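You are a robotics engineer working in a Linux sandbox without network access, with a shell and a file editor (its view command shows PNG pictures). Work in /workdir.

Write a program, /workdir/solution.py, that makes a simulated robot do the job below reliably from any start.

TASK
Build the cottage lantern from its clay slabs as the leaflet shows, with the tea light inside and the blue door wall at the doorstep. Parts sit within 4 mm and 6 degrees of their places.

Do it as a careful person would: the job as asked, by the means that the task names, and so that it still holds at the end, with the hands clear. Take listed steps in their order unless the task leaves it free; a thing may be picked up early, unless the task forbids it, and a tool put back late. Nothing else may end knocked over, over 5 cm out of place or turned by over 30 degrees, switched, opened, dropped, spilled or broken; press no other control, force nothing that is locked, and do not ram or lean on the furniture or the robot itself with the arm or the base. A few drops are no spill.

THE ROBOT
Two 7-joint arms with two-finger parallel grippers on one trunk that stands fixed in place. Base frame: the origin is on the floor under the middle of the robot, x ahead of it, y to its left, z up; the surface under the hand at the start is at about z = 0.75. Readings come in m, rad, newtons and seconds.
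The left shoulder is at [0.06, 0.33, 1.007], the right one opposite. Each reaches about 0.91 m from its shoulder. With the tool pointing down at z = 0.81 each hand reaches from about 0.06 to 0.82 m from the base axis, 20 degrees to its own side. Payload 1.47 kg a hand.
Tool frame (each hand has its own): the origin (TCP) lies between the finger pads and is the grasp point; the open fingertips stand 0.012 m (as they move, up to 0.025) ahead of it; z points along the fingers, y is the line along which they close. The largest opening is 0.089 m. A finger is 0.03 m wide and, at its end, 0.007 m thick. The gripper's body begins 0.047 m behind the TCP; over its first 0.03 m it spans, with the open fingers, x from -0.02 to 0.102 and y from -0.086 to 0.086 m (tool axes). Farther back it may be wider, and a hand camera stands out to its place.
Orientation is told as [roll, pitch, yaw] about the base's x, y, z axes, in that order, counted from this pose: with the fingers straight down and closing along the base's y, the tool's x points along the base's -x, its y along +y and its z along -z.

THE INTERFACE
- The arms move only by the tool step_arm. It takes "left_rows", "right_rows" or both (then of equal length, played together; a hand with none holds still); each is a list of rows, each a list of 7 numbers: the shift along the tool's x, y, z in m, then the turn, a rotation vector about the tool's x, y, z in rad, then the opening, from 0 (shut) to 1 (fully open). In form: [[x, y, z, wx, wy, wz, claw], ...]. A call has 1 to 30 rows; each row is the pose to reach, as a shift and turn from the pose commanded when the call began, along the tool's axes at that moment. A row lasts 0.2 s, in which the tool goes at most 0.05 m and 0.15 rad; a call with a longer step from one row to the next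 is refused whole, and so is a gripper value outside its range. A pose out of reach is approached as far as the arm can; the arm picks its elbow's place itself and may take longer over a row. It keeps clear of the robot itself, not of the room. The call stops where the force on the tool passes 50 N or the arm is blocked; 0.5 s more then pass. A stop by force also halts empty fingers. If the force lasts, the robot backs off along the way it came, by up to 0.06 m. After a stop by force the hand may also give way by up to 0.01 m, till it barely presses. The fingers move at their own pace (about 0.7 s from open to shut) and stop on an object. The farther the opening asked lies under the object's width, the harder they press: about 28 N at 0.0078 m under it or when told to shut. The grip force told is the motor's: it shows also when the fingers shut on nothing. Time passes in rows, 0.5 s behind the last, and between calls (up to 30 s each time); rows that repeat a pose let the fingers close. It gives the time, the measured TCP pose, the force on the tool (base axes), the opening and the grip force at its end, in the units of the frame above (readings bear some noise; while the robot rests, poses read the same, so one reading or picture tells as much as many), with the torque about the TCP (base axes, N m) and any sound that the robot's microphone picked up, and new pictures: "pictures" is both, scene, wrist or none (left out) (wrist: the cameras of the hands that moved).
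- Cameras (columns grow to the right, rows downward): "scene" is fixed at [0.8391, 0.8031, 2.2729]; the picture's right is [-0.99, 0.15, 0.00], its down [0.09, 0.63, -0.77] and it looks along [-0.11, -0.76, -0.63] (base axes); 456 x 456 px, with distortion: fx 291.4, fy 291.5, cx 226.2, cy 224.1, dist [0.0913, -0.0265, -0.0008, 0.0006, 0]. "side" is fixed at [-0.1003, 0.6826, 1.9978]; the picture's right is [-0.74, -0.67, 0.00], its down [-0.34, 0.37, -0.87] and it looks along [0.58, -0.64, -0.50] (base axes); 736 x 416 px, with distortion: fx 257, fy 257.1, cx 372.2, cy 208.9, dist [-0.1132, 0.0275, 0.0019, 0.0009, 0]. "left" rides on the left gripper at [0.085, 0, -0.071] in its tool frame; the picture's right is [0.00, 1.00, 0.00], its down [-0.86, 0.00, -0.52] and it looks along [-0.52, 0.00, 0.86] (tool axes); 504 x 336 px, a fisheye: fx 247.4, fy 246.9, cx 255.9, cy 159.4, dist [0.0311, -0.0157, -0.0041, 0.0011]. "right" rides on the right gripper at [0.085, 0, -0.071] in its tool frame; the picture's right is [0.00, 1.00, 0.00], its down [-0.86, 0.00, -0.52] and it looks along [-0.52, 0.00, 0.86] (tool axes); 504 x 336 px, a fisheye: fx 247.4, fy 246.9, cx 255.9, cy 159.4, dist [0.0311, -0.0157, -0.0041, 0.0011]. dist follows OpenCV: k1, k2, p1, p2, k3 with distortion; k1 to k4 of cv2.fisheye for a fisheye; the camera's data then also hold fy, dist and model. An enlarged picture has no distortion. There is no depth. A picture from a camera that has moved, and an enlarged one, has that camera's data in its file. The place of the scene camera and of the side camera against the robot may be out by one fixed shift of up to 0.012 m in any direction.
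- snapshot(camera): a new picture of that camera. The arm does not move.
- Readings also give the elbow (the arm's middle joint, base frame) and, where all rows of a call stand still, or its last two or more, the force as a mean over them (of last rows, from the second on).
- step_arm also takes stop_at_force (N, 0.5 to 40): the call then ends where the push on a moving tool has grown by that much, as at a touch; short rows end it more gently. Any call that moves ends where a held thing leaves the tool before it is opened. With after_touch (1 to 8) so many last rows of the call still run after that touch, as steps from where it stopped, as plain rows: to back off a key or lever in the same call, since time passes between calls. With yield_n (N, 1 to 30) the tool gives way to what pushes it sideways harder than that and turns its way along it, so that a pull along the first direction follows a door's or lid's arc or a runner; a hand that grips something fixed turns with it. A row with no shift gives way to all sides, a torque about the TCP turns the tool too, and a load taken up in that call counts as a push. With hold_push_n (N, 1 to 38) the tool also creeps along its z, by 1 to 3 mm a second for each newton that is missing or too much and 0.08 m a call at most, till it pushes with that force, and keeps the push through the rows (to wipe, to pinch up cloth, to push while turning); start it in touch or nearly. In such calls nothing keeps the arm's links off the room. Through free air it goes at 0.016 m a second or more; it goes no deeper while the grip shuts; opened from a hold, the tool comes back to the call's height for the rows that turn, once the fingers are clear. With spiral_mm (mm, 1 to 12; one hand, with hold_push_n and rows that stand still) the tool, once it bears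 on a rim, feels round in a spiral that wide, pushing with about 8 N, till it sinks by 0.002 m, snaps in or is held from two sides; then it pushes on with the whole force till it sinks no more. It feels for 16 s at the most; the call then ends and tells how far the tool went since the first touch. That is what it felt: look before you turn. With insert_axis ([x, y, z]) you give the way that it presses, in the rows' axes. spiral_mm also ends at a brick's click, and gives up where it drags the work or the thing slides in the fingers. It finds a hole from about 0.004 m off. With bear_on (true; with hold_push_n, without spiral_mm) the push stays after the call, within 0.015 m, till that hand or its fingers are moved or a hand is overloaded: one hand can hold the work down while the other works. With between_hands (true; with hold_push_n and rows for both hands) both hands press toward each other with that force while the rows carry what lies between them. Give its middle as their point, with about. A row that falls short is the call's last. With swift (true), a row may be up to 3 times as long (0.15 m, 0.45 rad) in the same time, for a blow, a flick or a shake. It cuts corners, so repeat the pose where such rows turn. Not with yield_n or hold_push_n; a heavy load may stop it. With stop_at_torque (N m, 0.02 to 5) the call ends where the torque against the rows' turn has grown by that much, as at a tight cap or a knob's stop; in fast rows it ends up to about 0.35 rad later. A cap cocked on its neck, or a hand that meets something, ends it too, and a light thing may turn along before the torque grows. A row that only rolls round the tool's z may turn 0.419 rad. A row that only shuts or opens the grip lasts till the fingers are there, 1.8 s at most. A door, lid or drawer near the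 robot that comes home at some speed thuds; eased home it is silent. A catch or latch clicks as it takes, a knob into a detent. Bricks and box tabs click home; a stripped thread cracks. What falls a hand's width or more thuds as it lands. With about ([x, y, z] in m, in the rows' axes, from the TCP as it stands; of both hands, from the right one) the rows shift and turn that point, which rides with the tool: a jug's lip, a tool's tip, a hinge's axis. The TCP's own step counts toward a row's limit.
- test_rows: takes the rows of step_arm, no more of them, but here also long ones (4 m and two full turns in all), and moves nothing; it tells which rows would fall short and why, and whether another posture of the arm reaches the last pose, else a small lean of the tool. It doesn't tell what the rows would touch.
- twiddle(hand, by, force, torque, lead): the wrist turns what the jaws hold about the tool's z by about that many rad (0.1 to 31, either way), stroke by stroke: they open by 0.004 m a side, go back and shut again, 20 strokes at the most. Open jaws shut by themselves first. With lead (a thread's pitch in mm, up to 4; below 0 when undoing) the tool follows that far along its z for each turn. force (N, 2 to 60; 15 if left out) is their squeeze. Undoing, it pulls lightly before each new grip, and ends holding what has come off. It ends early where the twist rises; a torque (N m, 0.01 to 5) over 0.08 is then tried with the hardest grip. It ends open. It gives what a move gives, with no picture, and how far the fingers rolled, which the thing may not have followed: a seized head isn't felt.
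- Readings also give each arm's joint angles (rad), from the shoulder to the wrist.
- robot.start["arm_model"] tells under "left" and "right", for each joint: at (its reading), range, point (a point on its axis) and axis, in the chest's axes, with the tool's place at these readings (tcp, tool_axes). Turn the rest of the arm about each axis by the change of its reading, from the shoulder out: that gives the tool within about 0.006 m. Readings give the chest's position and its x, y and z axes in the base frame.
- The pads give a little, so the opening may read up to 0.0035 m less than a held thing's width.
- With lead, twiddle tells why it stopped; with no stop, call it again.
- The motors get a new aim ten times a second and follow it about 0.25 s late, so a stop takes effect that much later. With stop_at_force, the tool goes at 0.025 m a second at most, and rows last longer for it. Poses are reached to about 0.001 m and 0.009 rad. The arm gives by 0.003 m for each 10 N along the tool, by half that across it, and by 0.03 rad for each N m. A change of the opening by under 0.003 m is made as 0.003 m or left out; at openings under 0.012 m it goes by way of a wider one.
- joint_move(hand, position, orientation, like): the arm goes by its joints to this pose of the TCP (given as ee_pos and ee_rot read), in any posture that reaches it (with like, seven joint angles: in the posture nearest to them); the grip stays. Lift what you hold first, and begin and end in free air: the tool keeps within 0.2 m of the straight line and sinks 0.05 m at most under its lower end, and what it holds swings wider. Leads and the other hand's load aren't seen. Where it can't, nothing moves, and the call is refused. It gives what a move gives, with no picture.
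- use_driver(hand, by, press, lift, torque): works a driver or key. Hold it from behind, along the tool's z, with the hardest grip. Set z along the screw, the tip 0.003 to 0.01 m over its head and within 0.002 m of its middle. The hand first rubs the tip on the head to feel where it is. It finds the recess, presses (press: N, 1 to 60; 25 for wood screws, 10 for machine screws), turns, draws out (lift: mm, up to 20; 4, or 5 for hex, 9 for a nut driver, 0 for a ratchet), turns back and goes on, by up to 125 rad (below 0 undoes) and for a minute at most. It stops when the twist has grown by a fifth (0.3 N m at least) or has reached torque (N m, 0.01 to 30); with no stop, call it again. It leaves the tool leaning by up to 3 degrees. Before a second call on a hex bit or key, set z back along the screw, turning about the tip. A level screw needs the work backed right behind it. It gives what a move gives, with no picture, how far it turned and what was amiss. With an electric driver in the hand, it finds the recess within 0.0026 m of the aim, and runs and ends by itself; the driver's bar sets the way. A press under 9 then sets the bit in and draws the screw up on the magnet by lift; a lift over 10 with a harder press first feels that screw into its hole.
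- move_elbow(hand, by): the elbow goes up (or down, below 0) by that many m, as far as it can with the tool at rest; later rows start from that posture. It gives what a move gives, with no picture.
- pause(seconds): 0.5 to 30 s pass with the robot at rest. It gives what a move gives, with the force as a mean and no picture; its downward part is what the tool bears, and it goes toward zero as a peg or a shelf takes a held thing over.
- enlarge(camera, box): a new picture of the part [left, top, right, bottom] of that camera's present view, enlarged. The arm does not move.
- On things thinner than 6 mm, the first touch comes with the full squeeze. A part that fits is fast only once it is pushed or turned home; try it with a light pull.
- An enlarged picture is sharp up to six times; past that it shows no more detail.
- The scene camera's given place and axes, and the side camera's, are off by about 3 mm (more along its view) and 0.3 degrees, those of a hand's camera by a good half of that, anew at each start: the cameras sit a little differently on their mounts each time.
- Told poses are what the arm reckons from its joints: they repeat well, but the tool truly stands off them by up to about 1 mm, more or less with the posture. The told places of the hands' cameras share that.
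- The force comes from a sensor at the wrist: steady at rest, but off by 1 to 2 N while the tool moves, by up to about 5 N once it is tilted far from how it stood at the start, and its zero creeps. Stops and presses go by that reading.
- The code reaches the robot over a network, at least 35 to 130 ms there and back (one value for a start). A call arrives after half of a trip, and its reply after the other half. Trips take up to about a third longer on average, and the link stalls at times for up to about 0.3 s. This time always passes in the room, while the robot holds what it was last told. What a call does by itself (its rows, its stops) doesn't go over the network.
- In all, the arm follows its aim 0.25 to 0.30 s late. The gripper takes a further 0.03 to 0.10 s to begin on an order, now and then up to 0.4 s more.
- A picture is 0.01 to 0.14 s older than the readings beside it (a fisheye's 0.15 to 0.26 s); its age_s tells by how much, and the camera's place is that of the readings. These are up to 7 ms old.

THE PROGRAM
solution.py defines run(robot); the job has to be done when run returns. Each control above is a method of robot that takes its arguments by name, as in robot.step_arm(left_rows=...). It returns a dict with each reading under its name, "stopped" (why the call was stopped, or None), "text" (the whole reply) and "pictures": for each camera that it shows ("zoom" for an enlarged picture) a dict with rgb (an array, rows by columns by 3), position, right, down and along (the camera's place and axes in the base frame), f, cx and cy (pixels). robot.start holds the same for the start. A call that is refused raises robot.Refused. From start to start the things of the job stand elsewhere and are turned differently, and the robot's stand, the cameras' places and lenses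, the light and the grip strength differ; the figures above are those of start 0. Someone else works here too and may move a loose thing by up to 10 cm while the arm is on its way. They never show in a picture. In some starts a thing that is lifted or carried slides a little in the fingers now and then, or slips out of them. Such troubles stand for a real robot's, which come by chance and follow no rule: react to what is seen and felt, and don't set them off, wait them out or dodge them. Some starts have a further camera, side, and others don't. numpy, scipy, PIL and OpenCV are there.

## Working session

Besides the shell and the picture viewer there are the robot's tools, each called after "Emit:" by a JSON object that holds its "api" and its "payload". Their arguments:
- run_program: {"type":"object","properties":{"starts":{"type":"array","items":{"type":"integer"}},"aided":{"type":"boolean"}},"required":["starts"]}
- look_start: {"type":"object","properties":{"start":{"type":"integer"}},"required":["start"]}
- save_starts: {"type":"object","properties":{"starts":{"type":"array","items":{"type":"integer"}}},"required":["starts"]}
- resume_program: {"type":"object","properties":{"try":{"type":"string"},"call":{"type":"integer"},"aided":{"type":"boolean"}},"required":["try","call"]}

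Start 0 reads:
time: 0.0
left_ee_pos: [0.4333, 0.1632, 1.0236]
left_ee_rot: [0.0, 0.0, 0.0]
left_force: [0.0, 0.0, 0.0]
left_ft_torque: [0.0, 0.0, 0.0]
left_width: 0.0888
left_finger_force: 0.1
left_joint angles: [0.691, -0.241, -0.243, 2.122, -0.061, 1.255, -2.669]
left_elbow: [0.0522, 0.353, 1.304]
right_ee_pos: [0.4136, -0.2083, 1.0197]
right_ee_rot: [0.002, 0.0, 0.003]
right_force: [0.0, 0.0, 0.0]
right_ft_torque: [0.0, 0.0, 0.0]
right_width: 0.0888
right_finger_force: 0.1
right_joint angles: [1.382, -0.583, -0.845, 2.22, -0.435, 1.354, -2.417]
right_elbow: [0.0742, -0.467, 1.271]
chest position: [0.0, 0.0001, 1.007]
chest axes: [[1.0, 0.0004, 0.0], [-0.0004, 1.0, 0.0], [0.0, 0.0, 1.0]]
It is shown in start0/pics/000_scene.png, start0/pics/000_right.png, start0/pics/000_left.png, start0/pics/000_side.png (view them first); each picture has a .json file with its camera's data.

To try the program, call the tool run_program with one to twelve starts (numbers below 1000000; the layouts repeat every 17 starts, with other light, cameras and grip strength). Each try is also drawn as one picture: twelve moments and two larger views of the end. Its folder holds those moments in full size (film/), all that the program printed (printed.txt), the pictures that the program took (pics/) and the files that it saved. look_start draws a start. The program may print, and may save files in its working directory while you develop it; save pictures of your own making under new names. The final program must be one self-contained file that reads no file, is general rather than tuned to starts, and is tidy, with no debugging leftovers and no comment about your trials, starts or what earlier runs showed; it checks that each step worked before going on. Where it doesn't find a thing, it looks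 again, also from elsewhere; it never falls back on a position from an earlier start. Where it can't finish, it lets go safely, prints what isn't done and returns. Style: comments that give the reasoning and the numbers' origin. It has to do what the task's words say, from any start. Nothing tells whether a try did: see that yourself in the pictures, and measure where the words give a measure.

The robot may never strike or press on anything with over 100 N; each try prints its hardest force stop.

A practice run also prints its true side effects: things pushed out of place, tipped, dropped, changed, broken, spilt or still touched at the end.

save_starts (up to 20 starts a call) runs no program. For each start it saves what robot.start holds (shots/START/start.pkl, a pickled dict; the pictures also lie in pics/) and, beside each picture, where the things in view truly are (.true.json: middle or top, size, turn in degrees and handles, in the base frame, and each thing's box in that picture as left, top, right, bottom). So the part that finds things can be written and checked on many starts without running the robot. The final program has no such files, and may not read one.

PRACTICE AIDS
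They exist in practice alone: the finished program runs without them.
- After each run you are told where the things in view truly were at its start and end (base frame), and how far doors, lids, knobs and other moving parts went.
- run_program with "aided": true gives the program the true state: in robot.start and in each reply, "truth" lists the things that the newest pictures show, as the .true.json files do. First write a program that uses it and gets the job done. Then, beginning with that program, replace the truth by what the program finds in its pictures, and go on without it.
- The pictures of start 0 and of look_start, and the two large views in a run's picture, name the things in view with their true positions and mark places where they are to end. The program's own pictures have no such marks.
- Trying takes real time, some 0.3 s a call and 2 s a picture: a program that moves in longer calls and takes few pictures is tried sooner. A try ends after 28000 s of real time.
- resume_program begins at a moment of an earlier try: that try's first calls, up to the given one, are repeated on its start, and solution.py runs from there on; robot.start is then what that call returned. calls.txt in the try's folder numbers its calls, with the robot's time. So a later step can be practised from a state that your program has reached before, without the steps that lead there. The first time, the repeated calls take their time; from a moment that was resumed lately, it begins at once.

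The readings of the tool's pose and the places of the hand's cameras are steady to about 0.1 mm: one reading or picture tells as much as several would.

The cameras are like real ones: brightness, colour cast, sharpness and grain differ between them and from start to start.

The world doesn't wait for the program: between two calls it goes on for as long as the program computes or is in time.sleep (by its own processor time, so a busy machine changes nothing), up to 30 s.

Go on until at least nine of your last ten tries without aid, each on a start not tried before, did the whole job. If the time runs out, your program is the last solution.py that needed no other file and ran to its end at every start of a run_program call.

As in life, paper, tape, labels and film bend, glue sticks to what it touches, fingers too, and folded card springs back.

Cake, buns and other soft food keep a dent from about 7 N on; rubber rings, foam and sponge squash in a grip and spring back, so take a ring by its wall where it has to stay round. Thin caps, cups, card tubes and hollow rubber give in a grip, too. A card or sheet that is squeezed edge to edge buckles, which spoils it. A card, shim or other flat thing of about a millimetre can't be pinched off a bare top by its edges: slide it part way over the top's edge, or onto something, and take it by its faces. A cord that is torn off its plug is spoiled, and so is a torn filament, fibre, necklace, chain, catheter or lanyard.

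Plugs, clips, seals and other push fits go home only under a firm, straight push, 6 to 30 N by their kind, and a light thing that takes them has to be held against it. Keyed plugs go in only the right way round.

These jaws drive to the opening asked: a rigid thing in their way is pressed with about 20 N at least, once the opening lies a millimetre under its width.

```bash
cd /workdir; ls -laR . | head -50; cat start0/pics/*.json; nproc; free -g; python3 -V
```

```text
.:
total 16
drwxr-xr-x  4 agent agent 4096 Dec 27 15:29 .
drwxr-xr-x 22 root  root  4096 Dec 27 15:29 ..
drwxr-xr-x  2 agent agent 4096 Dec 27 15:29 pics
drwxr-xr-x  3 agent agent 4096 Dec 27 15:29 start0

./pics:
total 8
drwxr-xr-x 2 agent agent 4096 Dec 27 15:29 .
drwxr-xr-x 4 agent agent 4096 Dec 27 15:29 ..

./start0:
total 12
drwxr-xr-x 3 agent agent 4096 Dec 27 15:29 .
drwxr-xr-x 4 agent agent 4096 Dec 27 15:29 ..
drwxr-xr-x 2 agent agent 4096 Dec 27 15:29 pics

./start0/pics:
total 1264
drwxr-xr-x 2 agent agent   4096 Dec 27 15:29 .
drwxr-xr-x 3 agent agent   4096 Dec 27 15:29 ..
-rw-r--r-- 1 agent agent    269 Jan  1  1970 000_left.json
-rw-r--r-- 1 agent agent 270670 Jan  1  1970 000_left.png
-rw-r--r-- 1 agent agent    272 Jan  1  1970 000_right.json
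-rw-r--r-- 1 agent agent 264905 Jan  1  1970 000_right.png
-rw-r--r-- 1 agent agent    275 Jan  1  1970 000_scene.json
-rw-r--r-- 1 agent agent 299261 Jan  1  1970 000_scene.png
-rw-r--r-- 1 agent agent    276 Jan  1  1970 000_side.json
-rw-r--r-- 1 agent agent 423167 Jan  1  1970 000_side.png
{"position": [0.3493, 0.1636, 1.0948], "right": [0.0003, 1.0, 0.0003], "down": [0.8567, -0.0004, 0.5158], "along": [0.5158, 0.0, -0.8567], "f": 247.4, "cx": 255.9, "cy": 159.4, "fy": 246.9, "dist": [0.0311, -0.0157, -0.0041, 0.0011], "model": "fisheye", "age_s": 0.177}{"position": [0.3294, -0.2087, 1.0908], "right": [-0.0018, 1.0, 0.0013], "down": [0.8568, 0.0009, 0.5156], "along": [0.5156, 0.002, -0.8568], "f": 247.4, "cx": 255.9, "cy": 159.4, "fy": 246.9, "dist": [0.0311, -0.0157, -0.0041, 0.0011], "model": "fisheye", "age_s": 0.197}{"position": [0.8391, 0.8031, 2.2729], "right": [-0.9892, 0.1465, 0.0], "down": [0.093, 0.628, -0.7727], "along": [-0.1132, -0.7643, -0.6348], "f": 291.4, "cx": 226.2, "cy": 224.1, "fy": 291.5, "dist": [0.0913, -0.0265, -0.0008, 0.0006, 0], "model": "radial", "age_s": 0.035}{"position": [-0.1003, 0.6826, 1.9978], "right": [-0.7393, -0.6734, 0.0], "down": [-0.3372, 0.3702, -0.8656], "along": [0.5829, -0.64, -0.5007], "f": 257.0, "cx": 372.2, "cy": 208.9, "fy": 257.1, "dist": [-0.1132, 0.0275, 0.0019, 0.0009, 0], "model": "radial", "age_s": 0.028}2
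               total        used        free      shared  buff/cache   available
Mem:               3           0           3           0           0           3
Swap:              0           0           0
Python 3.13.15
```

View /workdir/start0/pics/000_scene.png

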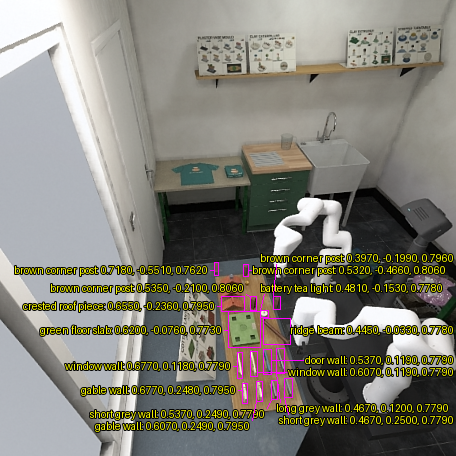

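View /workdir/start0/pics/000_right.png

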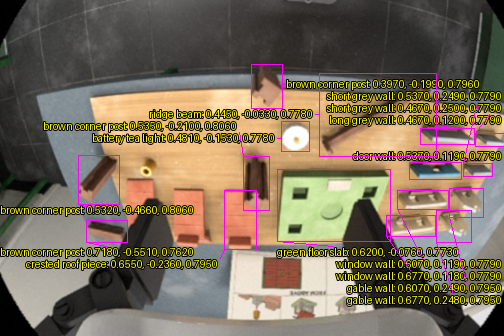

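View /workdir/start0/pics/000_left.png

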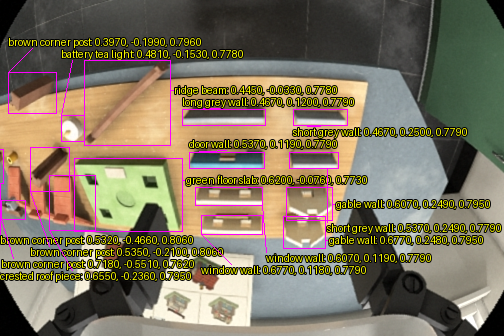

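View /workdir/start0/pics/000_side.png

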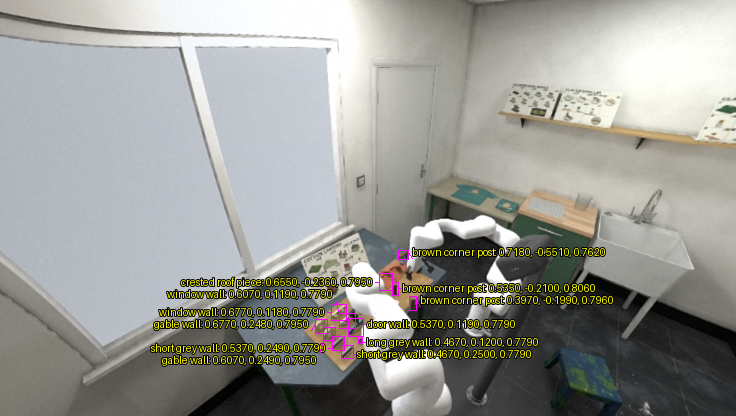

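Emit:
{"api": "save_starts", "payload": {"starts": [0,1,2,3,4,5,6,7,8,9,10,11,12,13,14,15,16]}}

```text
shots/0: start.pkl, pics/000_scene.true.json, pics/000_right.true.json, pics/000_left.true.json, pics/000_side.true.json
shots/1: start.pkl, pics/000_scene.true.json, pics/000_right.true.json, pics/000_left.true.json, pics/000_side.true.json
shots/2: start.pkl, pics/000_scene.true.json, pics/000_right.true.json, pics/000_left.true.json, pics/000_side.true.json
shots/3: start.pkl, pics/000_scene.true.json, pics/000_right.true.json, pics/000_left.true.json, pics/000_side.true.json
shots/4: start.pkl, pics/000_scene.true.json, pics/000_right.true.json, pics/000_left.true.json, pics/000_side.true.json
shots/5: start.pkl, pics/000_scene.true.json, pics/000_right.true.json, pics/000_left.true.json, pics/000_side.true.json
shots/6: start.pkl, pics/000_scene.true.json, pics/000_right.true.json, pics/000_left.true.json, pics/000_side.true.json
shots/7: start.pkl, pics/000_scene.true.json, pics/000_right.true.json, pics/000_left.true.json, pics/000_side.true.json
shots/8: start.pkl, pics/000_scene.true.json, pics/000_right.true.json, pics/000_left.true.json, pics/000_side.true.json
shots/9: start.pkl, pics/000_scene.true.json, pics/000_right.true.json, pics/000_left.true.json, pics/000_side.true.json
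shots/10: start.pkl, pics/000_scene.true.json, pics/000_right.true.json, pics/000_left.true.json, pics/000_side.true.json
shots/11: start.pkl, pics/000_scene.true.json, pics/000_right.true.json, pics/000_left.true.json, pics/000_side.true.json
shots/12: start.pkl, pics/000_scene.true.json, pics/000_right.true.json, pics/000_left.true.json, pics/000_side.true.json
shots/13: start.pkl, pics/000_scene.true.json, pics/000_right.true.json, pics/000_left.true.json, pics/000_side.true.json
shots/14: start.pkl, pics/000_scene.true.json, pics/000_right.true.json, pics/000_left.true.json, pics/000_side.true.json
shots/15: start.pkl, pics/000_scene.true.json, pics/000_right.true.json, pics/000_left.true.json, pics/000_side.true.json
shots/16: start.pkl, pics/000_scene.true.json, pics/000_right.true.json, pics/000_left.true.json, pics/000_side.true.json
```

```bash
cd /workdir; ls shots/0 shots/0/pics; cat shots/0/pics/000_scene.true.json; echo; python3 -c "
import pickle
s=pickle.load(open('shots/0/start.pkl','rb'))
for k,v in s.items():
    if k=='pictures':
        for c,p in v.items(): print(c,{a:(b if a!='rgb' else b.shape) for a,b in p.items()})
    else: print(k,v)
"; pip list 2>/dev/null
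```

```text
shots/0:
pics
start.pkl

shots/0/pics:
000_left.json
000_left.png
000_left.true.json
000_right.json
000_right.png
000_right.true.json
000_scene.json
000_scene.png
000_scene.true.json
000_side.json
000_side.png
000_side.true.json
{"time_s": 0.0, "things": [{"name": "green floor slab", "centre": [0.62, -0.076, 0.773], "size": [0.184, 0.148, 0.026], "yaw": -90.0, "tilt": 0, "foot_top_z": [0.76, 0.786], "box": [228, 311, 260, 347]}, {"name": "battery tea light", "centre": [0.481, -0.153, 0.778], "size": [0.038, 0.038, 0.036], "yaw": 165.0, "tilt": 0, "foot_top_z": [0.76, 0.796], "box": [260, 310, 268, 317]}, {"name": "brown corner post", "centre": [0.532, -0.466, 0.806], "size": [0.024, 0.024, 0.092], "yaw": -31.0, "tilt": 0, "foot_top_z": [0.76, 0.852], "box": [243, 264, 248, 276]}, {"name": "brown corner post", "centre": [0.397, -0.199, 0.796], "size": [0.024, 0.024, 0.092], "yaw": 54.0, "tilt": 0, "foot_top_z": [0.75, 0.842], "box": [273, 296, 280, 309]}, {"name": "brown corner post", "centre": [0.535, -0.21, 0.806], "size": [0.024, 0.024, 0.092], "yaw": -40.0, "tilt": 0, "foot_top_z": [0.76, 0.852], "box": [250, 296, 256, 310]}, {"name": "brown corner post", "centre": [0.718, -0.551, 0.762], "size": [0.024, 0.024, 0.092], "yaw": -7.0, "tilt": 90, "foot_top_z": [0.75, 0.774], "box": [214, 262, 218, 275]}, {"name": "door wall", "centre": [0.537, 0.119, 0.779], "size": [0.108, 0.008, 0.038], "yaw": -90.0, "tilt": 0, "foot_top_z": [0.76, 0.798], "box": [263, 349, 271, 374]}, {"name": "long grey wall", "centre": [0.467, 0.12, 0.779], "size": [0.108, 0.008, 0.038], "yaw": -90.0, "tilt": 0, "foot_top_z": [0.76, 0.798], "box": [276, 348, 284, 373]}, {"name": "short grey wall", "centre": [0.467, 0.25, 0.779], "size": [0.068, 0.008, 0.038], "yaw": -90.0, "tilt": 0, "foot_top_z":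 [0.76, 0.798], "box": [284, 378, 292, 397]}, {"name": "short grey wall", "centre": [0.537, 0.249, 0.779], "size": [0.068, 0.008, 0.038], "yaw": -90.0, "tilt": 0, "foot_top_z": [0.76, 0.798], "box": [271, 380, 277, 399]}, {"name": "window wall", "centre": [0.607, 0.119, 0.779], "size": [0.108, 0.008, 0.038], "yaw": -90.0, "tilt": 0, "foot_top_z": [0.76, 0.798], "box": [250, 351, 257, 376]}, {"name": "window wall", "centre": [0.677, 0.118, 0.779], "size": [0.108, 0.008, 0.038], "yaw": -90.0, "tilt": 0, "foot_top_z": [0.76, 0.798], "box": [237, 352, 242, 378]}, {"name": "gable wall", "centre": [0.607, 0.249, 0.795], "size": [0.068, 0.008, 0.071], "yaw": -90.0, "tilt": 0, "foot_top_z": [0.76, 0.831], "box": [256, 381, 262, 401]}, {"name": "gable wall", "centre": [0.677, 0.248, 0.795], "size": [0.068, 0.008, 0.071], "yaw": -90.0, "tilt": 0, "foot_top_z": [0.76, 0.831], "box": [242, 383, 247, 403]}, {"name": "ridge beam", "centre": [0.445, -0.033, 0.778], "size": [0.182, 0.014, 0.036], "yaw": -56.0, "tilt": 0, "foot_top_z": [0.76, 0.796], "box": [263, 318, 290, 344]}, {"name": "crested roof piece", "centre": [0.655, -0.236, 0.795], "size": [0.054, 0.136, 0.071], "yaw": -90.0, "tilt": 0, "foot_top_z": [0.76, 0.831], "box": [221, 296, 244, 311]}]}
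stopped None
text time: 0.0
left_ee_pos: [0.4333, 0.1632, 1.0236]
left_ee_rot: [0.0, 0.0, 0.0]
left_force: [0.0, 0.0, 0.0]
left_ft_torque: [0.0, 0.0, 0.0]
left_width: 0.0888
left_finger_force: 0.1
left_joint angles: [0.691, -0.241, -0.243, 2.122, -0.061, 1.255, -2.669]
left_elbow: [0.0522, 0.353, 1.304]
right_ee_pos: [0.4136, -0.2083, 1.0197]
right_ee_rot: [0.002, 0.0, 0.003]
right_force: [0.0, 0.0, 0.0]
right_ft_torque: [0.0, 0.0, 0.0]
right_width: 0.0888
right_finger_force: 0.1
right_joint angles: [1.382, -0.583, -0.845, 2.22, -0.435, 1.354, -2.417]
right_elbow: [0.0742, -0.467, 1.271]
chest position: [0.0, 0.0001, 1.007]
chest axes: [[1.0, 0.0004, 0.0], [-0.0004, 1.0, 0.0], [0.0, 0.0, 1.0]]
time 0.0
left_ee_pos [0.4333, 0.1632, 1.0236]
left_ee_rot [0.0, 0.0, 0.0]
left_force [0.0, 0.0, 0.0]
left_ft_torque [0.0, 0.0, 0.0]
left_width 0.0888
left_finger_force 0.1
left_joint angles [0.691, -0.241, -0.243, 2.122, -0.061, 1.255, -2.669]
left_elbow [0.0522, 0.353, 1.304]
right_ee_pos [0.4136, -0.2083, 1.0197]
right_ee_rot [0.002, 0.0, 0.003]
right_force [0.0, 0.0, 0.0]
right_ft_torque [0.0, 0.0, 0.0]
right_width 0.0888
right_finger_force 0.1
right_joint angles [1.382, -0.583, -0.845, 2.22, -0.435, 1.354, -2.417]
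right_elbow [0.0742, -0.467, 1.271]
chest position [0.0, 0.0001, 1.007]
chest axes [[1.0, 0.0004, 0.0], [-0.0004, 1.0, 0.0], [0.0, 0.0, 1.0]]
scene {'position': array([0.8391, 0.8031, 2.2729]), 'right': array([-0.9892,  0.1465,  0.    ]), 'down': array([ 0.093 ,  0.628 , -0.7727]), 'along': array([-0.1132, -0.7643, -0.6348]), 'f': 291.4, 'cx': 226.2, 'cy': 224.1, 'fy': 291.5, 'dist': array([ 0.0913, -0.0265, -0.0008,  0.0006,  0.    ]), 'model': 'radial', 'age_s': 0.035, 'rgb': (456, 456, 3)}
right {'position': array([ 0.3294, -0.2087,  1.0908]), 'right': array([-0.0018,  1.    ,  0.0013]), 'down': array([0.8568, 0.0009, 0.5156]), 'along': array([ 0.5156,  0.002 , -0.8568]), 'f': 247.4, 'cx': 255.9, 'cy': 159.4, 'fy': 246.9, 'dist': array([ 0.0311, -0.0157, -0.0041,  0.0011]), 'model': 'fisheye', 'age_s': 0.197, 'rgb': (336, 504, 3)}
left {'position': array([0.3493, 0.1636, 1.0948]), 'right': array([3.e-04, 1.e+00, 3.e-04]), 'down': array([ 8.567e-01, -4.000e-04,  5.158e-01]), 'along': array([ 0.5158,  0.    , -0.8567]), 'f': 247.4, 'cx': 255.9, 'cy': 159.4, 'fy': 246.9, 'dist': array([ 0.0311, -0.0157, -0.0041,  0.0011]), 'model': 'fisheye', 'age_s': 0.177, 'rgb': (336, 504, 3)}
side {'position': array([-0.1003,  0.6826,  1.9978]), 'right': array([-0.7393, -0.6734,  0.    ]), 'down': array([-0.3372,  0.3702, -0.8656]), 'along': array([ 0.5829, -0.64  , -0.5007]), 'f': 257.0, 'cx': 372.2, 'cy': 208.9, 'fy': 257.1, 'dist': array([-0.1132,  0.0275,  0.0019,  0.0009,  0.    ]), 'model': 'radial', 'age_s': 0.028, 'rgb': (416, 736, 3)}
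arm_model {'left': {'at': [0.69063, -0.24051, -0.24278, 2.12162, -0.06056, 1.25419, -2.66808], 'range': [[-3.05433, 3.05433], [-2.02458, 2.05949], [-3.05433, 3.05433], [-0.05236, 3.15905], [-3.05433, 3.05433], [-1.65806, 3.10669], [-3.05433, 3.05433]], 'point': [[0.06, 0.33, 0.0], [0.06, 0.33, 0.0], [0.0062, 0.3745, 0.2846], [0.0524, 0.3527, 0.2967], [0.3656, 0.1974, 0.2636], [0.3656, 0.1974, 0.2636], [0.4333, 0.1628, 0.1666]], 'axis': [[0.0, 0.0, -1.0], [0.6371, 0.7708, 0.0], [0.1837, -0.1518, -0.9712], [0.4385, 0.8969, -0.0573], [-0.8458, 0.4333, 0.3112], [0.456, 0.89, 0.0002], [-0.0002, -0.0002, 1.0]], 'slides': [False, False, False, False, False, False, False], 'tcp': [0.4333, 0.1628, 0.0168], 'tool_axes': [[-1.0, 0.0, -0.0002], [0.0, 1.0, 0.0002], [0.0002, 0.0002, -1.0]]}, 'right': {'at': [1.38248, -0.58311, -0.84439, 2.21988, -0.43406, 1.35525, -2.41711], 'range': [[-3.05433, 3.05433], [-2.02458, 2.05949], [-3.05433, 3.05433], [-0.05236, 3.15905], [-3.05433, 3.05433], [-1.65806, 3.10669], [-3.05433, 3.05433]], 'point': [[0.06, -0.33, 0.0], [0.06, -0.33, 0.0], [0.0298, -0.4885, 0.2446], [0.0738, -0.4673, 0.2638], [0.3567, -0.2593, 0.2594], [0.3567, -0.2593, 0.2594], [0.4135, -0.2087, 0.1625]], 'axis': [[0.0, 0.0, 1.0], [-0.9823, 0.1872, 0.0], [-0.1031, -0.541, 0.8347], [-0.5356, 0.7373, 0.4117], [0.73, 0.6494, -0.2132], [-0.6645, 0.7473, 0.0009], [-0.0001, 0.0012, -1.0]], 'slides': [False, False, False, False, False, False, False], 'tcp': [0.4135, -0.2085, 0.0127], 'tool_axes': [[-1.0, -0.0023, 0.0001], [-0.0023, 1.0, 0.0012], [-0.0001, 0.0012, -1.0]]}}
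```

```bash
cd /workdir; python3 -c "
import json,glob
for s in range(17):
    th={}
    for f in glob.glob(f'shots/{s}/pics/*.true.json'):
        for t in json.load(open(f))['things']:
            th[(t['name'],tuple(t['centre']))]=t
    print('start',s)
    for k in sorted(th):
        t=th[k]; print('  ',t['name'],t['centre'],t['size'],t['yaw'],t['tilt'],t['foot_top_z'][0], {a:b for a,b in t.items() if a not in('name','centre','size','yaw','tilt','foot_top_z','box')} or '')
" | head -180; python3 -c "import cv2,scipy,numpy,PIL;print(cv2.__version__,scipy.__version__,numpy.__version__,PIL.__version__)"; python3 -c "import matplotlib" ; python3 -c "import numba"; which gcc g++ cc
```

```text
start 0
   battery tea light [0.481, -0.153, 0.778] [0.038, 0.038, 0.036] 165.0 0 0.76 
   brown corner post [0.397, -0.199, 0.796] [0.024, 0.024, 0.092] 54.0 0 0.75 
   brown corner post [0.532, -0.466, 0.806] [0.024, 0.024, 0.092] -31.0 0 0.76 
   brown corner post [0.535, -0.21, 0.806] [0.024, 0.024, 0.092] -40.0 0 0.76 
   brown corner post [0.718, -0.551, 0.762] [0.024, 0.024, 0.092] -7.0 90 0.75 
   crested roof piece [0.655, -0.236, 0.795] [0.054, 0.136, 0.071] -90.0 0 0.76 
   door wall [0.537, 0.119, 0.779] [0.108, 0.008, 0.038] -90.0 0 0.76 
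   gable wall [0.607, 0.249, 0.795] [0.068, 0.008, 0.071] -90.0 0 0.76 
   gable wall [0.677, 0.248, 0.795] [0.068, 0.008, 0.071] -90.0 0 0.76 
   green floor slab [0.62, -0.076, 0.773] [0.184, 0.148, 0.026] -90.0 0 0.76 
   long grey wall [0.467, 0.12, 0.779] [0.108, 0.008, 0.038] -90.0 0 0.76 
   ridge beam [0.445, -0.033, 0.778] [0.182, 0.014, 0.036] -56.0 0 0.76 
   short grey wall [0.467, 0.25, 0.779] [0.068, 0.008, 0.038] -90.0 0 0.76 
   short grey wall [0.537, 0.249, 0.779] [0.068, 0.008, 0.038] -90.0 0 0.76 
   window wall [0.607, 0.119, 0.779] [0.108, 0.008, 0.038] -90.0 0 0.76 
   window wall [0.677, 0.118, 0.779] [0.108, 0.008, 0.038] -90.0 0 0.76 
start 1
   battery tea light [0.387, -0.176, 0.778] [0.038, 0.038, 0.036] -171.0 0 0.76 
   brown corner post [0.427, -0.004, 0.806] [0.024, 0.024, 0.092] 11.0 0 0.76 
   brown corner post [0.462, -0.285, 0.806] [0.024, 0.024, 0.092] 74.0 0 0.76 
   brown corner post [0.47, -0.221, 0.806] [0.024, 0.024, 0.092] -32.0 0 0.76 
   brown corner post [0.539, -0.304, 0.806] [0.024, 0.024, 0.092] -125.0 0 0.76 
   crested roof piece [0.62, -0.08, 0.795] [0.054, 0.136, 0.071] -90.0 0 0.76 
   door wall [0.5, 0.275, 0.779] [0.108, 0.008, 0.038] -90.0 0 0.76 
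   gable wall [0.57, 0.405, 0.795] [0.068, 0.008, 0.071] -90.0 0 0.76 
   gable wall [0.64, 0.405, 0.795] [0.068, 0.008, 0.071] -90.0 0 0.76 
   green floor slab [0.567, 0.072, 0.773] [0.184, 0.148, 0.026] -173.0 0 0.76 
   long grey wall [0.43, 0.275, 0.779] [0.108, 0.008, 0.038] -90.0 0 0.76 
   ridge beam [0.347, 0.253, 0.757] [0.182, 0.014, 0.036] 83.0 90 0.75 
   short grey wall [0.43, 0.405, 0.779] [0.068, 0.008, 0.038] -90.0 0 0.76 
   short grey wall [0.5, 0.405, 0.779] [0.068, 0.008, 0.038] -90.0 0 0.76 
   window wall [0.57, 0.275, 0.779] [0.108, 0.008, 0.038] -90.0 0 0.76 
   window wall [0.64, 0.275, 0.779] [0.108, 0.008, 0.038] -90.0 0 0.76 
start 2
   battery tea light [0.482, -0.168, 0.778] [0.038, 0.038, 0.036] -16.0 0 0.76 
   brown corner post [0.415, -0.31, 0.796] [0.024, 0.024, 0.092] -172.0 0 0.75 
   brown corner post [0.433, 0.02, 0.806] [0.024, 0.024, 0.092] 5.0 0 0.76 
   brown corner post [0.478, -0.528, 0.762] [0.024, 0.024, 0.092] -151.0 90 0.75 
   brown corner post [0.601, -0.5, 0.796] [0.024, 0.024, 0.092] 14.0 0 0.75 
   crested roof piece [0.67, -0.23, 0.795] [0.054, 0.136, 0.071] -90.0 0 0.76 
   door wall [0.55, 0.125, 0.779] [0.108, 0.008, 0.038] -90.0 0 0.76 
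   gable wall [0.62, 0.255, 0.795] [0.068, 0.008, 0.071] -90.0 0 0.76 
   gable wall [0.69, 0.255, 0.795] [0.068, 0.008, 0.071] -90.0 0 0.76 
   green floor slab [0.633, -0.025, 0.773] [0.184, 0.148, 0.026] 176.0 0 0.76 
   long grey wall [0.48, 0.125, 0.779] [0.108, 0.008, 0.038] -90.0 0 0.76 
   ridge beam [0.396, -0.163, 0.757] [0.182, 0.014, 0.036] -95.0 90 0.75 
   short grey wall [0.48, 0.255, 0.779] [0.068, 0.008, 0.038] -90.0 0 0.76 
   short grey wall [0.55, 0.255, 0.779] [0.068, 0.008, 0.038] -90.0 0 0.76 
   window wall [0.62, 0.125, 0.779] [0.108, 0.008, 0.038] -90.0 0 0.76 
   window wall [0.69, 0.125, 0.779] [0.108, 0.008, 0.038] -90.0 0 0.76 
start 3
   battery tea light [0.461, -0.199, 0.773] [0.038, 0.038, 0.036] -178.0 19 0.75 
   brown corner post [0.564, -0.349, 0.806] [0.024, 0.024, 0.092] 109.0 0 0.76 
   brown corner post [0.574, -0.164, 0.806] [0.024, 0.024, 0.092] 164.0 0 0.76 
   brown corner post [0.638, -0.342, 0.806] [0.024, 0.024, 0.092] -2.0 0 0.76 
   brown corner post [0.688, -0.415, 0.806] [0.024, 0.024, 0.092] 87.0 0 0.76 
   crested roof piece [0.718, -0.261, 0.795] [0.054, 0.136, 0.071] -90.0 0 0.76 
   door wall [0.597, 0.094, 0.779] [0.108, 0.008, 0.038] -90.0 0 0.76 
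   gable wall [0.667, 0.224, 0.795] [0.068, 0.008, 0.071] -90.0 0 0.76 
   gable wall [0.737, 0.224, 0.795] [0.068, 0.008, 0.071] -90.0 0 0.76 
   green floor slab [0.683, -0.101, 0.773] [0.184, 0.148, 0.026] -90.0 0 0.76 
   long grey wall [0.527, 0.094, 0.779] [0.108, 0.008, 0.038] -90.0 0 0.76 
   ridge beam [0.526, -0.183, 0.778] [0.182, 0.014, 0.036] 86.0 0 0.76 
   short grey wall [0.527, 0.224, 0.779] [0.068, 0.008, 0.038] -90.0 0 0.76 
   short grey wall [0.597, 0.224, 0.779] [0.068, 0.008, 0.038] -90.0 0 0.76 
   window wall [0.667, 0.094, 0.779] [0.108, 0.008, 0.038] -90.0 0 0.76 
   window wall [0.737, 0.094, 0.779] [0.108, 0.008, 0.038] -90.0 0 0.76 
start 4
   battery tea light [0.487, -0.161, 0.778] [0.038, 0.038, 0.036] -15.0 0 0.76 
   brown corner post [0.486, -0.321, 0.806] [0.024, 0.024, 0.092] 78.0 0 0.76 
   brown corner post [0.489, -0.007, 0.806] [0.024, 0.024, 0.092] -179.0 0 0.76 
   brown corner post [0.557, -0.398, 0.796] [0.024, 0.024, 0.092] -12.0 0 0.75 
   brown corner post [0.762, 0.135, 0.806] [0.024, 0.024, 0.092] 41.0 0 0.76 
   crested roof piece [0.72, -0.13, 0.795] [0.054, 0.136, 0.071] -90.0 0 0.76 
   door wall [0.6, 0.225, 0.779] [0.108, 0.008, 0.038] -90.0 0 0.76 
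   gable wall [0.67, 0.355, 0.795] [0.068, 0.008, 0.071] -90.0 0 0.76 
   gable wall [0.74, 0.355, 0.795] [0.068, 0.008, 0.071] -90.0 0 0.76 
   green floor slab [0.632, 0.006, 0.773] [0.184, 0.148, 0.026] -91.0 0 0.76 
   long grey wall [0.53, 0.225, 0.779] [0.108, 0.008, 0.038] -90.0 0 0.76 
   ridge beam [0.487, 0.126, 0.778] [0.182, 0.014, 0.036] -98.0 0 0.76 
   short grey wall [0.53, 0.355, 0.779] [0.068, 0.008, 0.038] -90.0 0 0.76 
   short grey wall [0.6, 0.355, 0.779] [0.068, 0.008, 0.038] -90.0 0 0.76 
   window wall [0.67, 0.225, 0.779] [0.108, 0.008, 0.038] -90.0 0 0.76 
   window wall [0.74, 0.225, 0.779] [0.108, 0.008, 0.038] -90.0 0 0.76 
start 5
   battery tea light [0.432, -0.203, 0.778] [0.038, 0.038, 0.036] 46.0 0 0.76 
   brown corner post [0.433, -0.316, 0.806] [0.024, 0.024, 0.092] 34.0 0 0.76 
   brown corner post [0.476, -0.404, 0.806] [0.024, 0.024, 0.092] 105.0 0 0.76 
   brown corner post [0.524, -0.031, 0.806] [0.024, 0.024, 0.092] -94.0 0 0.76 
   brown corner post [0.529, -0.29, 0.806] [0.024, 0.024, 0.092] 134.0 0 0.76 
   crested roof piece [0.666, -0.171, 0.795] [0.054, 0.136, 0.071] -90.0 0 0.76 
   door wall [0.546, 0.184, 0.779] [0.108, 0.008, 0.038] -90.0 0 0.76 
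   gable wall [0.617, 0.314, 0.795] [0.068, 0.008, 0.071] -90.0 0 0.76 
   gable wall [0.687, 0.314, 0.795] [0.068, 0.008, 0.071] -90.0 0 0.76 
   green floor slab [0.631, -0.011, 0.773] [0.184, 0.148, 0.026] -90.0 0 0.76 
   long grey wall [0.476, 0.184, 0.779] [0.108, 0.008, 0.038] -90.0 0 0.76 
   ridge beam [0.481, -0.011, 0.778] [0.182, 0.014, 0.036] -90.0 0 0.76 
   short grey wall [0.477, 0.314, 0.779] [0.068, 0.008, 0.038] -90.0 0 0.76 
   short grey wall [0.547, 0.314, 0.779] [0.068, 0.008, 0.038] -90.0 0 0.76 
   window wall [0.616, 0.184, 0.779] [0.108, 0.008, 0.038] -90.0 0 0.76 
   window wall [0.686, 0.184, 0.779] [0.108, 0.008, 0.038] -90.0 0 0.76 
start 6
   battery tea light [0.488, -0.17, 0.778] [0.038, 0.038, 0.036] 171.0 0 0.76 
   brown corner post [0.411, -0.113, 0.796] [0.024, 0.024, 0.092] 125.0 0 0.75 
   brown corner post [0.413, -0.284, 0.796] [0.024, 0.024, 0.092] 0.0 0 0.75 
   brown corner post [0.556, -0.256, 0.806] [0.024, 0.024, 0.092] 134.0 0 0.76 
   brown corner post [0.625, -0.505, 0.762] [0.024, 0.024, 0.092] -14.0 90 0.75 
   crested roof piece [0.668, -0.216, 0.795] [0.054, 0.136, 0.071] -179.0 0 0.76 
   door wall [0.546, 0.164, 0.779] [0.108, 0.008, 0.038] -90.0 0 0.76 
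   gable wall [0.615, 0.295, 0.795] [0.068, 0.008, 0.071] -90.0 0 0.76 
   gable wall [0.685, 0.295, 0.795] [0.068, 0.008, 0.071] -90.0 0 0.76 
   green floor slab [0.632, -0.03, 0.773] [0.184, 0.148, 0.026] -90.0 0 0.76 
   long grey wall [0.476, 0.164, 0.779] [0.108, 0.008, 0.038] -90.0 0 0.76 
   ridge beam [0.527, 0.002, 0.778] [0.182, 0.014, 0.036] -94.0 0 0.76 
   short grey wall [0.475, 0.294, 0.779] [0.068, 0.008, 0.038] -90.0 0 0.76 
   short grey wall [0.545, 0.294, 0.779] [0.068, 0.008, 0.038] -90.0 0 0.76 
   window wall [0.616, 0.165, 0.779] [0.108, 0.008, 0.038] -90.0 0 0.76 
   window wall [0.686, 0.165, 0.779] [0.108, 0.008, 0.038] -90.0 0 0.76 
start 7
   battery tea light [0.405, -0.283, 0.778] [0.038, 0.038, 0.036] 133.0 0 0.76 
   brown corner post [0.389, -0.409, 0.806] [0.024, 0.024, 0.092] 78.0 0 0.76 
   brown corner post [0.428, -0.206, 0.806] [0.024, 0.024, 0.092] 80.0 0 0.76 
   brown corner post [0.453, -0.42, 0.806] [0.024, 0.024, 0.092] 110.0 0 0.76 
   brown corner post [0.535, -0.441, 0.806] [0.024, 0.024, 0.092] 15.0 0 0.76 
   crested roof piece [0.59, -0.267, 0.795] [0.054, 0.136, 0.071] 87.0 0 0.76 
   door wall [0.484, 0.064, 0.779] [0.108, 0.008, 0.038] -89.0 0 0.76 
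   gable wall [0.552, 0.195, 0.795] [0.068, 0.008, 0.071] -89.0 0 0.76 
   gable wall [0.622, 0.196, 0.795] [0.068, 0.008, 0.071] -89.0 0 0.76 
   green floor slab [0.557, -0.118, 0.773] [0.184, 0.148, 0.026] 12.0 0 0.76 
   long grey wall [0.414, 0.063, 0.779] [0.108, 0.008, 0.038] -89.0 0 0.76 
   ridge beam [0.392, -0.107, 0.778] [0.182, 0.014, 0.036] 90.0 0 0.76 
   short grey wall [0.412, 0.193, 0.779] [0.068, 0.008, 0.038] -89.0 0 0.76 
   short grey wall [0.482, 0.194, 0.779] [0.068, 0.008, 0.038] -89.0 0 0.76 
   window wall [0.554, 0.065, 0.779] [0.108, 0.008, 0.038] -89.0 0 0.76 
   window wall [0.624, 0.066, 0.779] [0.108, 0.008, 0.038] -89.0 0 0.76 
start 8
   battery tea light [0.484, -0.313, 0.778] [0.038, 0.038, 0.036] 62.0 0 0.76 
   brown corner post [0.533, -0.486, 0.762] [0.024, 0.024, 0.092] -3.0 90 0.75 
   brown corner post [0.576, -0.383, 0.806] [0.024, 0.024, 0.092] -64.0 0 0.76 
   brown corner post [0.598, -0.178, 0.806] [0.024, 0.024, 0.092] 97.0 0 0.76 
   brown corner post [0.682, -0.416, 0.806] [0.024, 0.024, 0.092] -166.0 0 0.76 
   crested roof piece [0.72, -0.18, 0.795] [0.054, 0.136, 0.071] -90.0 0 0.76 
   door wall [0.6, 0.175, 0.779] [0.108, 0.008, 0.038] -90.0 0 0.76 
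   gable wall [0.67, 0.305, 0.795] [0.068, 0.008, 0.071] -90.0 0 0.76 
   gable wall [0.74, 0.305, 0.795] [0.068, 0.008, 0.071] -90.0 0 0.76 
   green floor slab [0.685, -0.02, 0.773] [0.184, 0.148, 0.026] -90.0 0 0.76 
   long grey wall [0.53, 0.175, 0.779] [0.108, 0.008, 0.038] -90.0 0 0.76 
   ridge beam [0.499, 0.091, 0.778] [0.182, 0.014, 0.036] 92.0 0 0.76 
   short grey wall [0.53, 0.305, 0.779] [0.068, 0.008, 0.038] -90.0 0 0.76 
   short grey wall [0.6, 0.305, 0.779] [0.068, 0.008, 0.038] -90.0 0 0.76 
   window wall [0.67, 0.175, 0.779] [0.108, 0.008, 0.038] -90.0 0 0.76 
   window wall [0.74, 0.175, 0.779] [0.108, 0.008, 0.038] -90.0 0 0.76 
start 9
   battery tea light [0.361, -0.241, 0.778] [0.038, 0.038, 0.036] 33.0 0 0.76 
   brown corner post [0.375, -0.408, 0.806] [0.024, 0.024, 0.092] -8.0 0 0.76 
   brown corner post [0.477, -0.551, 0.796] [0.024, 0.024, 0.092] -48.0 0 0.75 
   brown corner post [0.543, -0.555, 0.762] [0.024, 0.024, 0.092] 136.0 90 0.75 
   brown corner post [0.609, -0.514, 0.796] [0.024, 0.024, 0.092] 28.0 0 0.75 
   crested roof piece [0.555, -0.257, 0.795] [0.054, 0.136, 0.071] -90.0 0 0.76 
   door wall [0.437, 0.099, 0.779] [0.108, 0.008, 0.038] -90.0 0 0.76 
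   gable wall [0.508, 0.228, 0.795] [0.068, 0.008, 0.071] -90.0 0 0.76 
   gable wall [0.578, 0.228, 0.795] [0.068, 0.008, 0.071] -90.0 0 0.76 
   green floor slab [0.487, -0.071, 0.773] [0.184, 0.148, 0.026] 96.0 0 0.76 
   long grey wall [0.367, 0.099, 0.779] [0.108, 0.008, 0.038] -90.0 0 0.76 
   ridge beam [0.371, -0.096, 0.778] [0.182, 0.014, 0.036] -90.0 0 0.76 
   short grey wall [0.368, 0.229, 0.779] [0.068, 0.008, 0.038] -90.0 0 0.76 
   short grey wall [0.438, 0.229, 0.779] [0.068, 0.008, 0.038] -90.0 0 0.76 
   window wall [0.507, 0.098, 0.779] [0.108, 0.008, 0.038] -90.0 0 0.76 
   window wall [0.577, 0.098, 0.779] [0.108, 0.008, 0.038] -90.0 0 0.76 
start 10
   battery tea light [0.367, -0.279, 0.774] [0.038, 0.038, 0.036] -90.0 29 0.749 
   brown corner post [0.388, -0.129, 0.806] [0.024, 0.024, 0.092] 154.0 0 0.76 
   brown corner post [0.433, -0.503, 0.762] [0.024, 0.024, 0.092] -119.0 90 0.75 
   brown corner post [0.491, -0.272, 0.806] [0.024, 0.024, 0.092] -113.0 0 0.76 
   brown corner post [0.6, -0.43, 0.806] [0.024, 0.024, 0.092] 25.0 0 0.76 
   crested roof piece [0.618, -0.196, 0.795] [0.054, 0.136, 0.071] -90.0 0 0.76 
   door wall [0.496, 0.158, 0.779] [0.108, 0.008, 0.038] -90.0 0 0.76 
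   gable wall [0.565, 0.288, 0.795] [0.068, 0.008, 0.071] -90.0 0 0.76 
   gable wall [0.635, 0.289, 0.795] [0.068, 0.008, 0.071] -90.0 0 0.76 
4.12.0 1.16.1 2.3.5 12.3.0Exception ignored on flushing sys.stdout:
BrokenPipeError: [Errno 32] Broken pipe
Traceback (most recent call last):
  File "<string>", line 1, in <module>
    import matplotlib
ModuleNotFoundError: No module named 'matplotlib'
Traceback (most recent call last):
  File "<string>", line 1, in <module>
    import numba
ModuleNotFoundError: No module named 'numba'
which: no gcc in (/usr/local/sbin:/usr/local/bin:/usr/sbin:/usr/bin:/sbin:/bin)
which: no g++ in (/usr/local/sbin:/usr/local/bin:/usr/sbin:/usr/bin:/sbin:/bin)
which: no cc in (/usr/local/sbin:/usr/local/bin:/usr/sbin:/usr/bin:/sbin:/bin)
```

```bash
cd /workdir; mkdir -p v; python3 -c "
import cv2,numpy as np
for part,(a,b) in enumerate([(0,4),(4,8),(8,12),(12,17)]):
    rows=[]
    for s in range(a,b):
        ims=[cv2.imread(f'shots/{s}/pics/000_{c}.png') for c in ('right','left')]
        im=np.hstack(ims); cv2.putText(im,str(s),(5,25),0,1,(0,255,255),2)
        rows.append(im)
    cv2.imwrite(f'v/m{part}.png',np.vstack(rows))
"
```

```text
(no output)
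```

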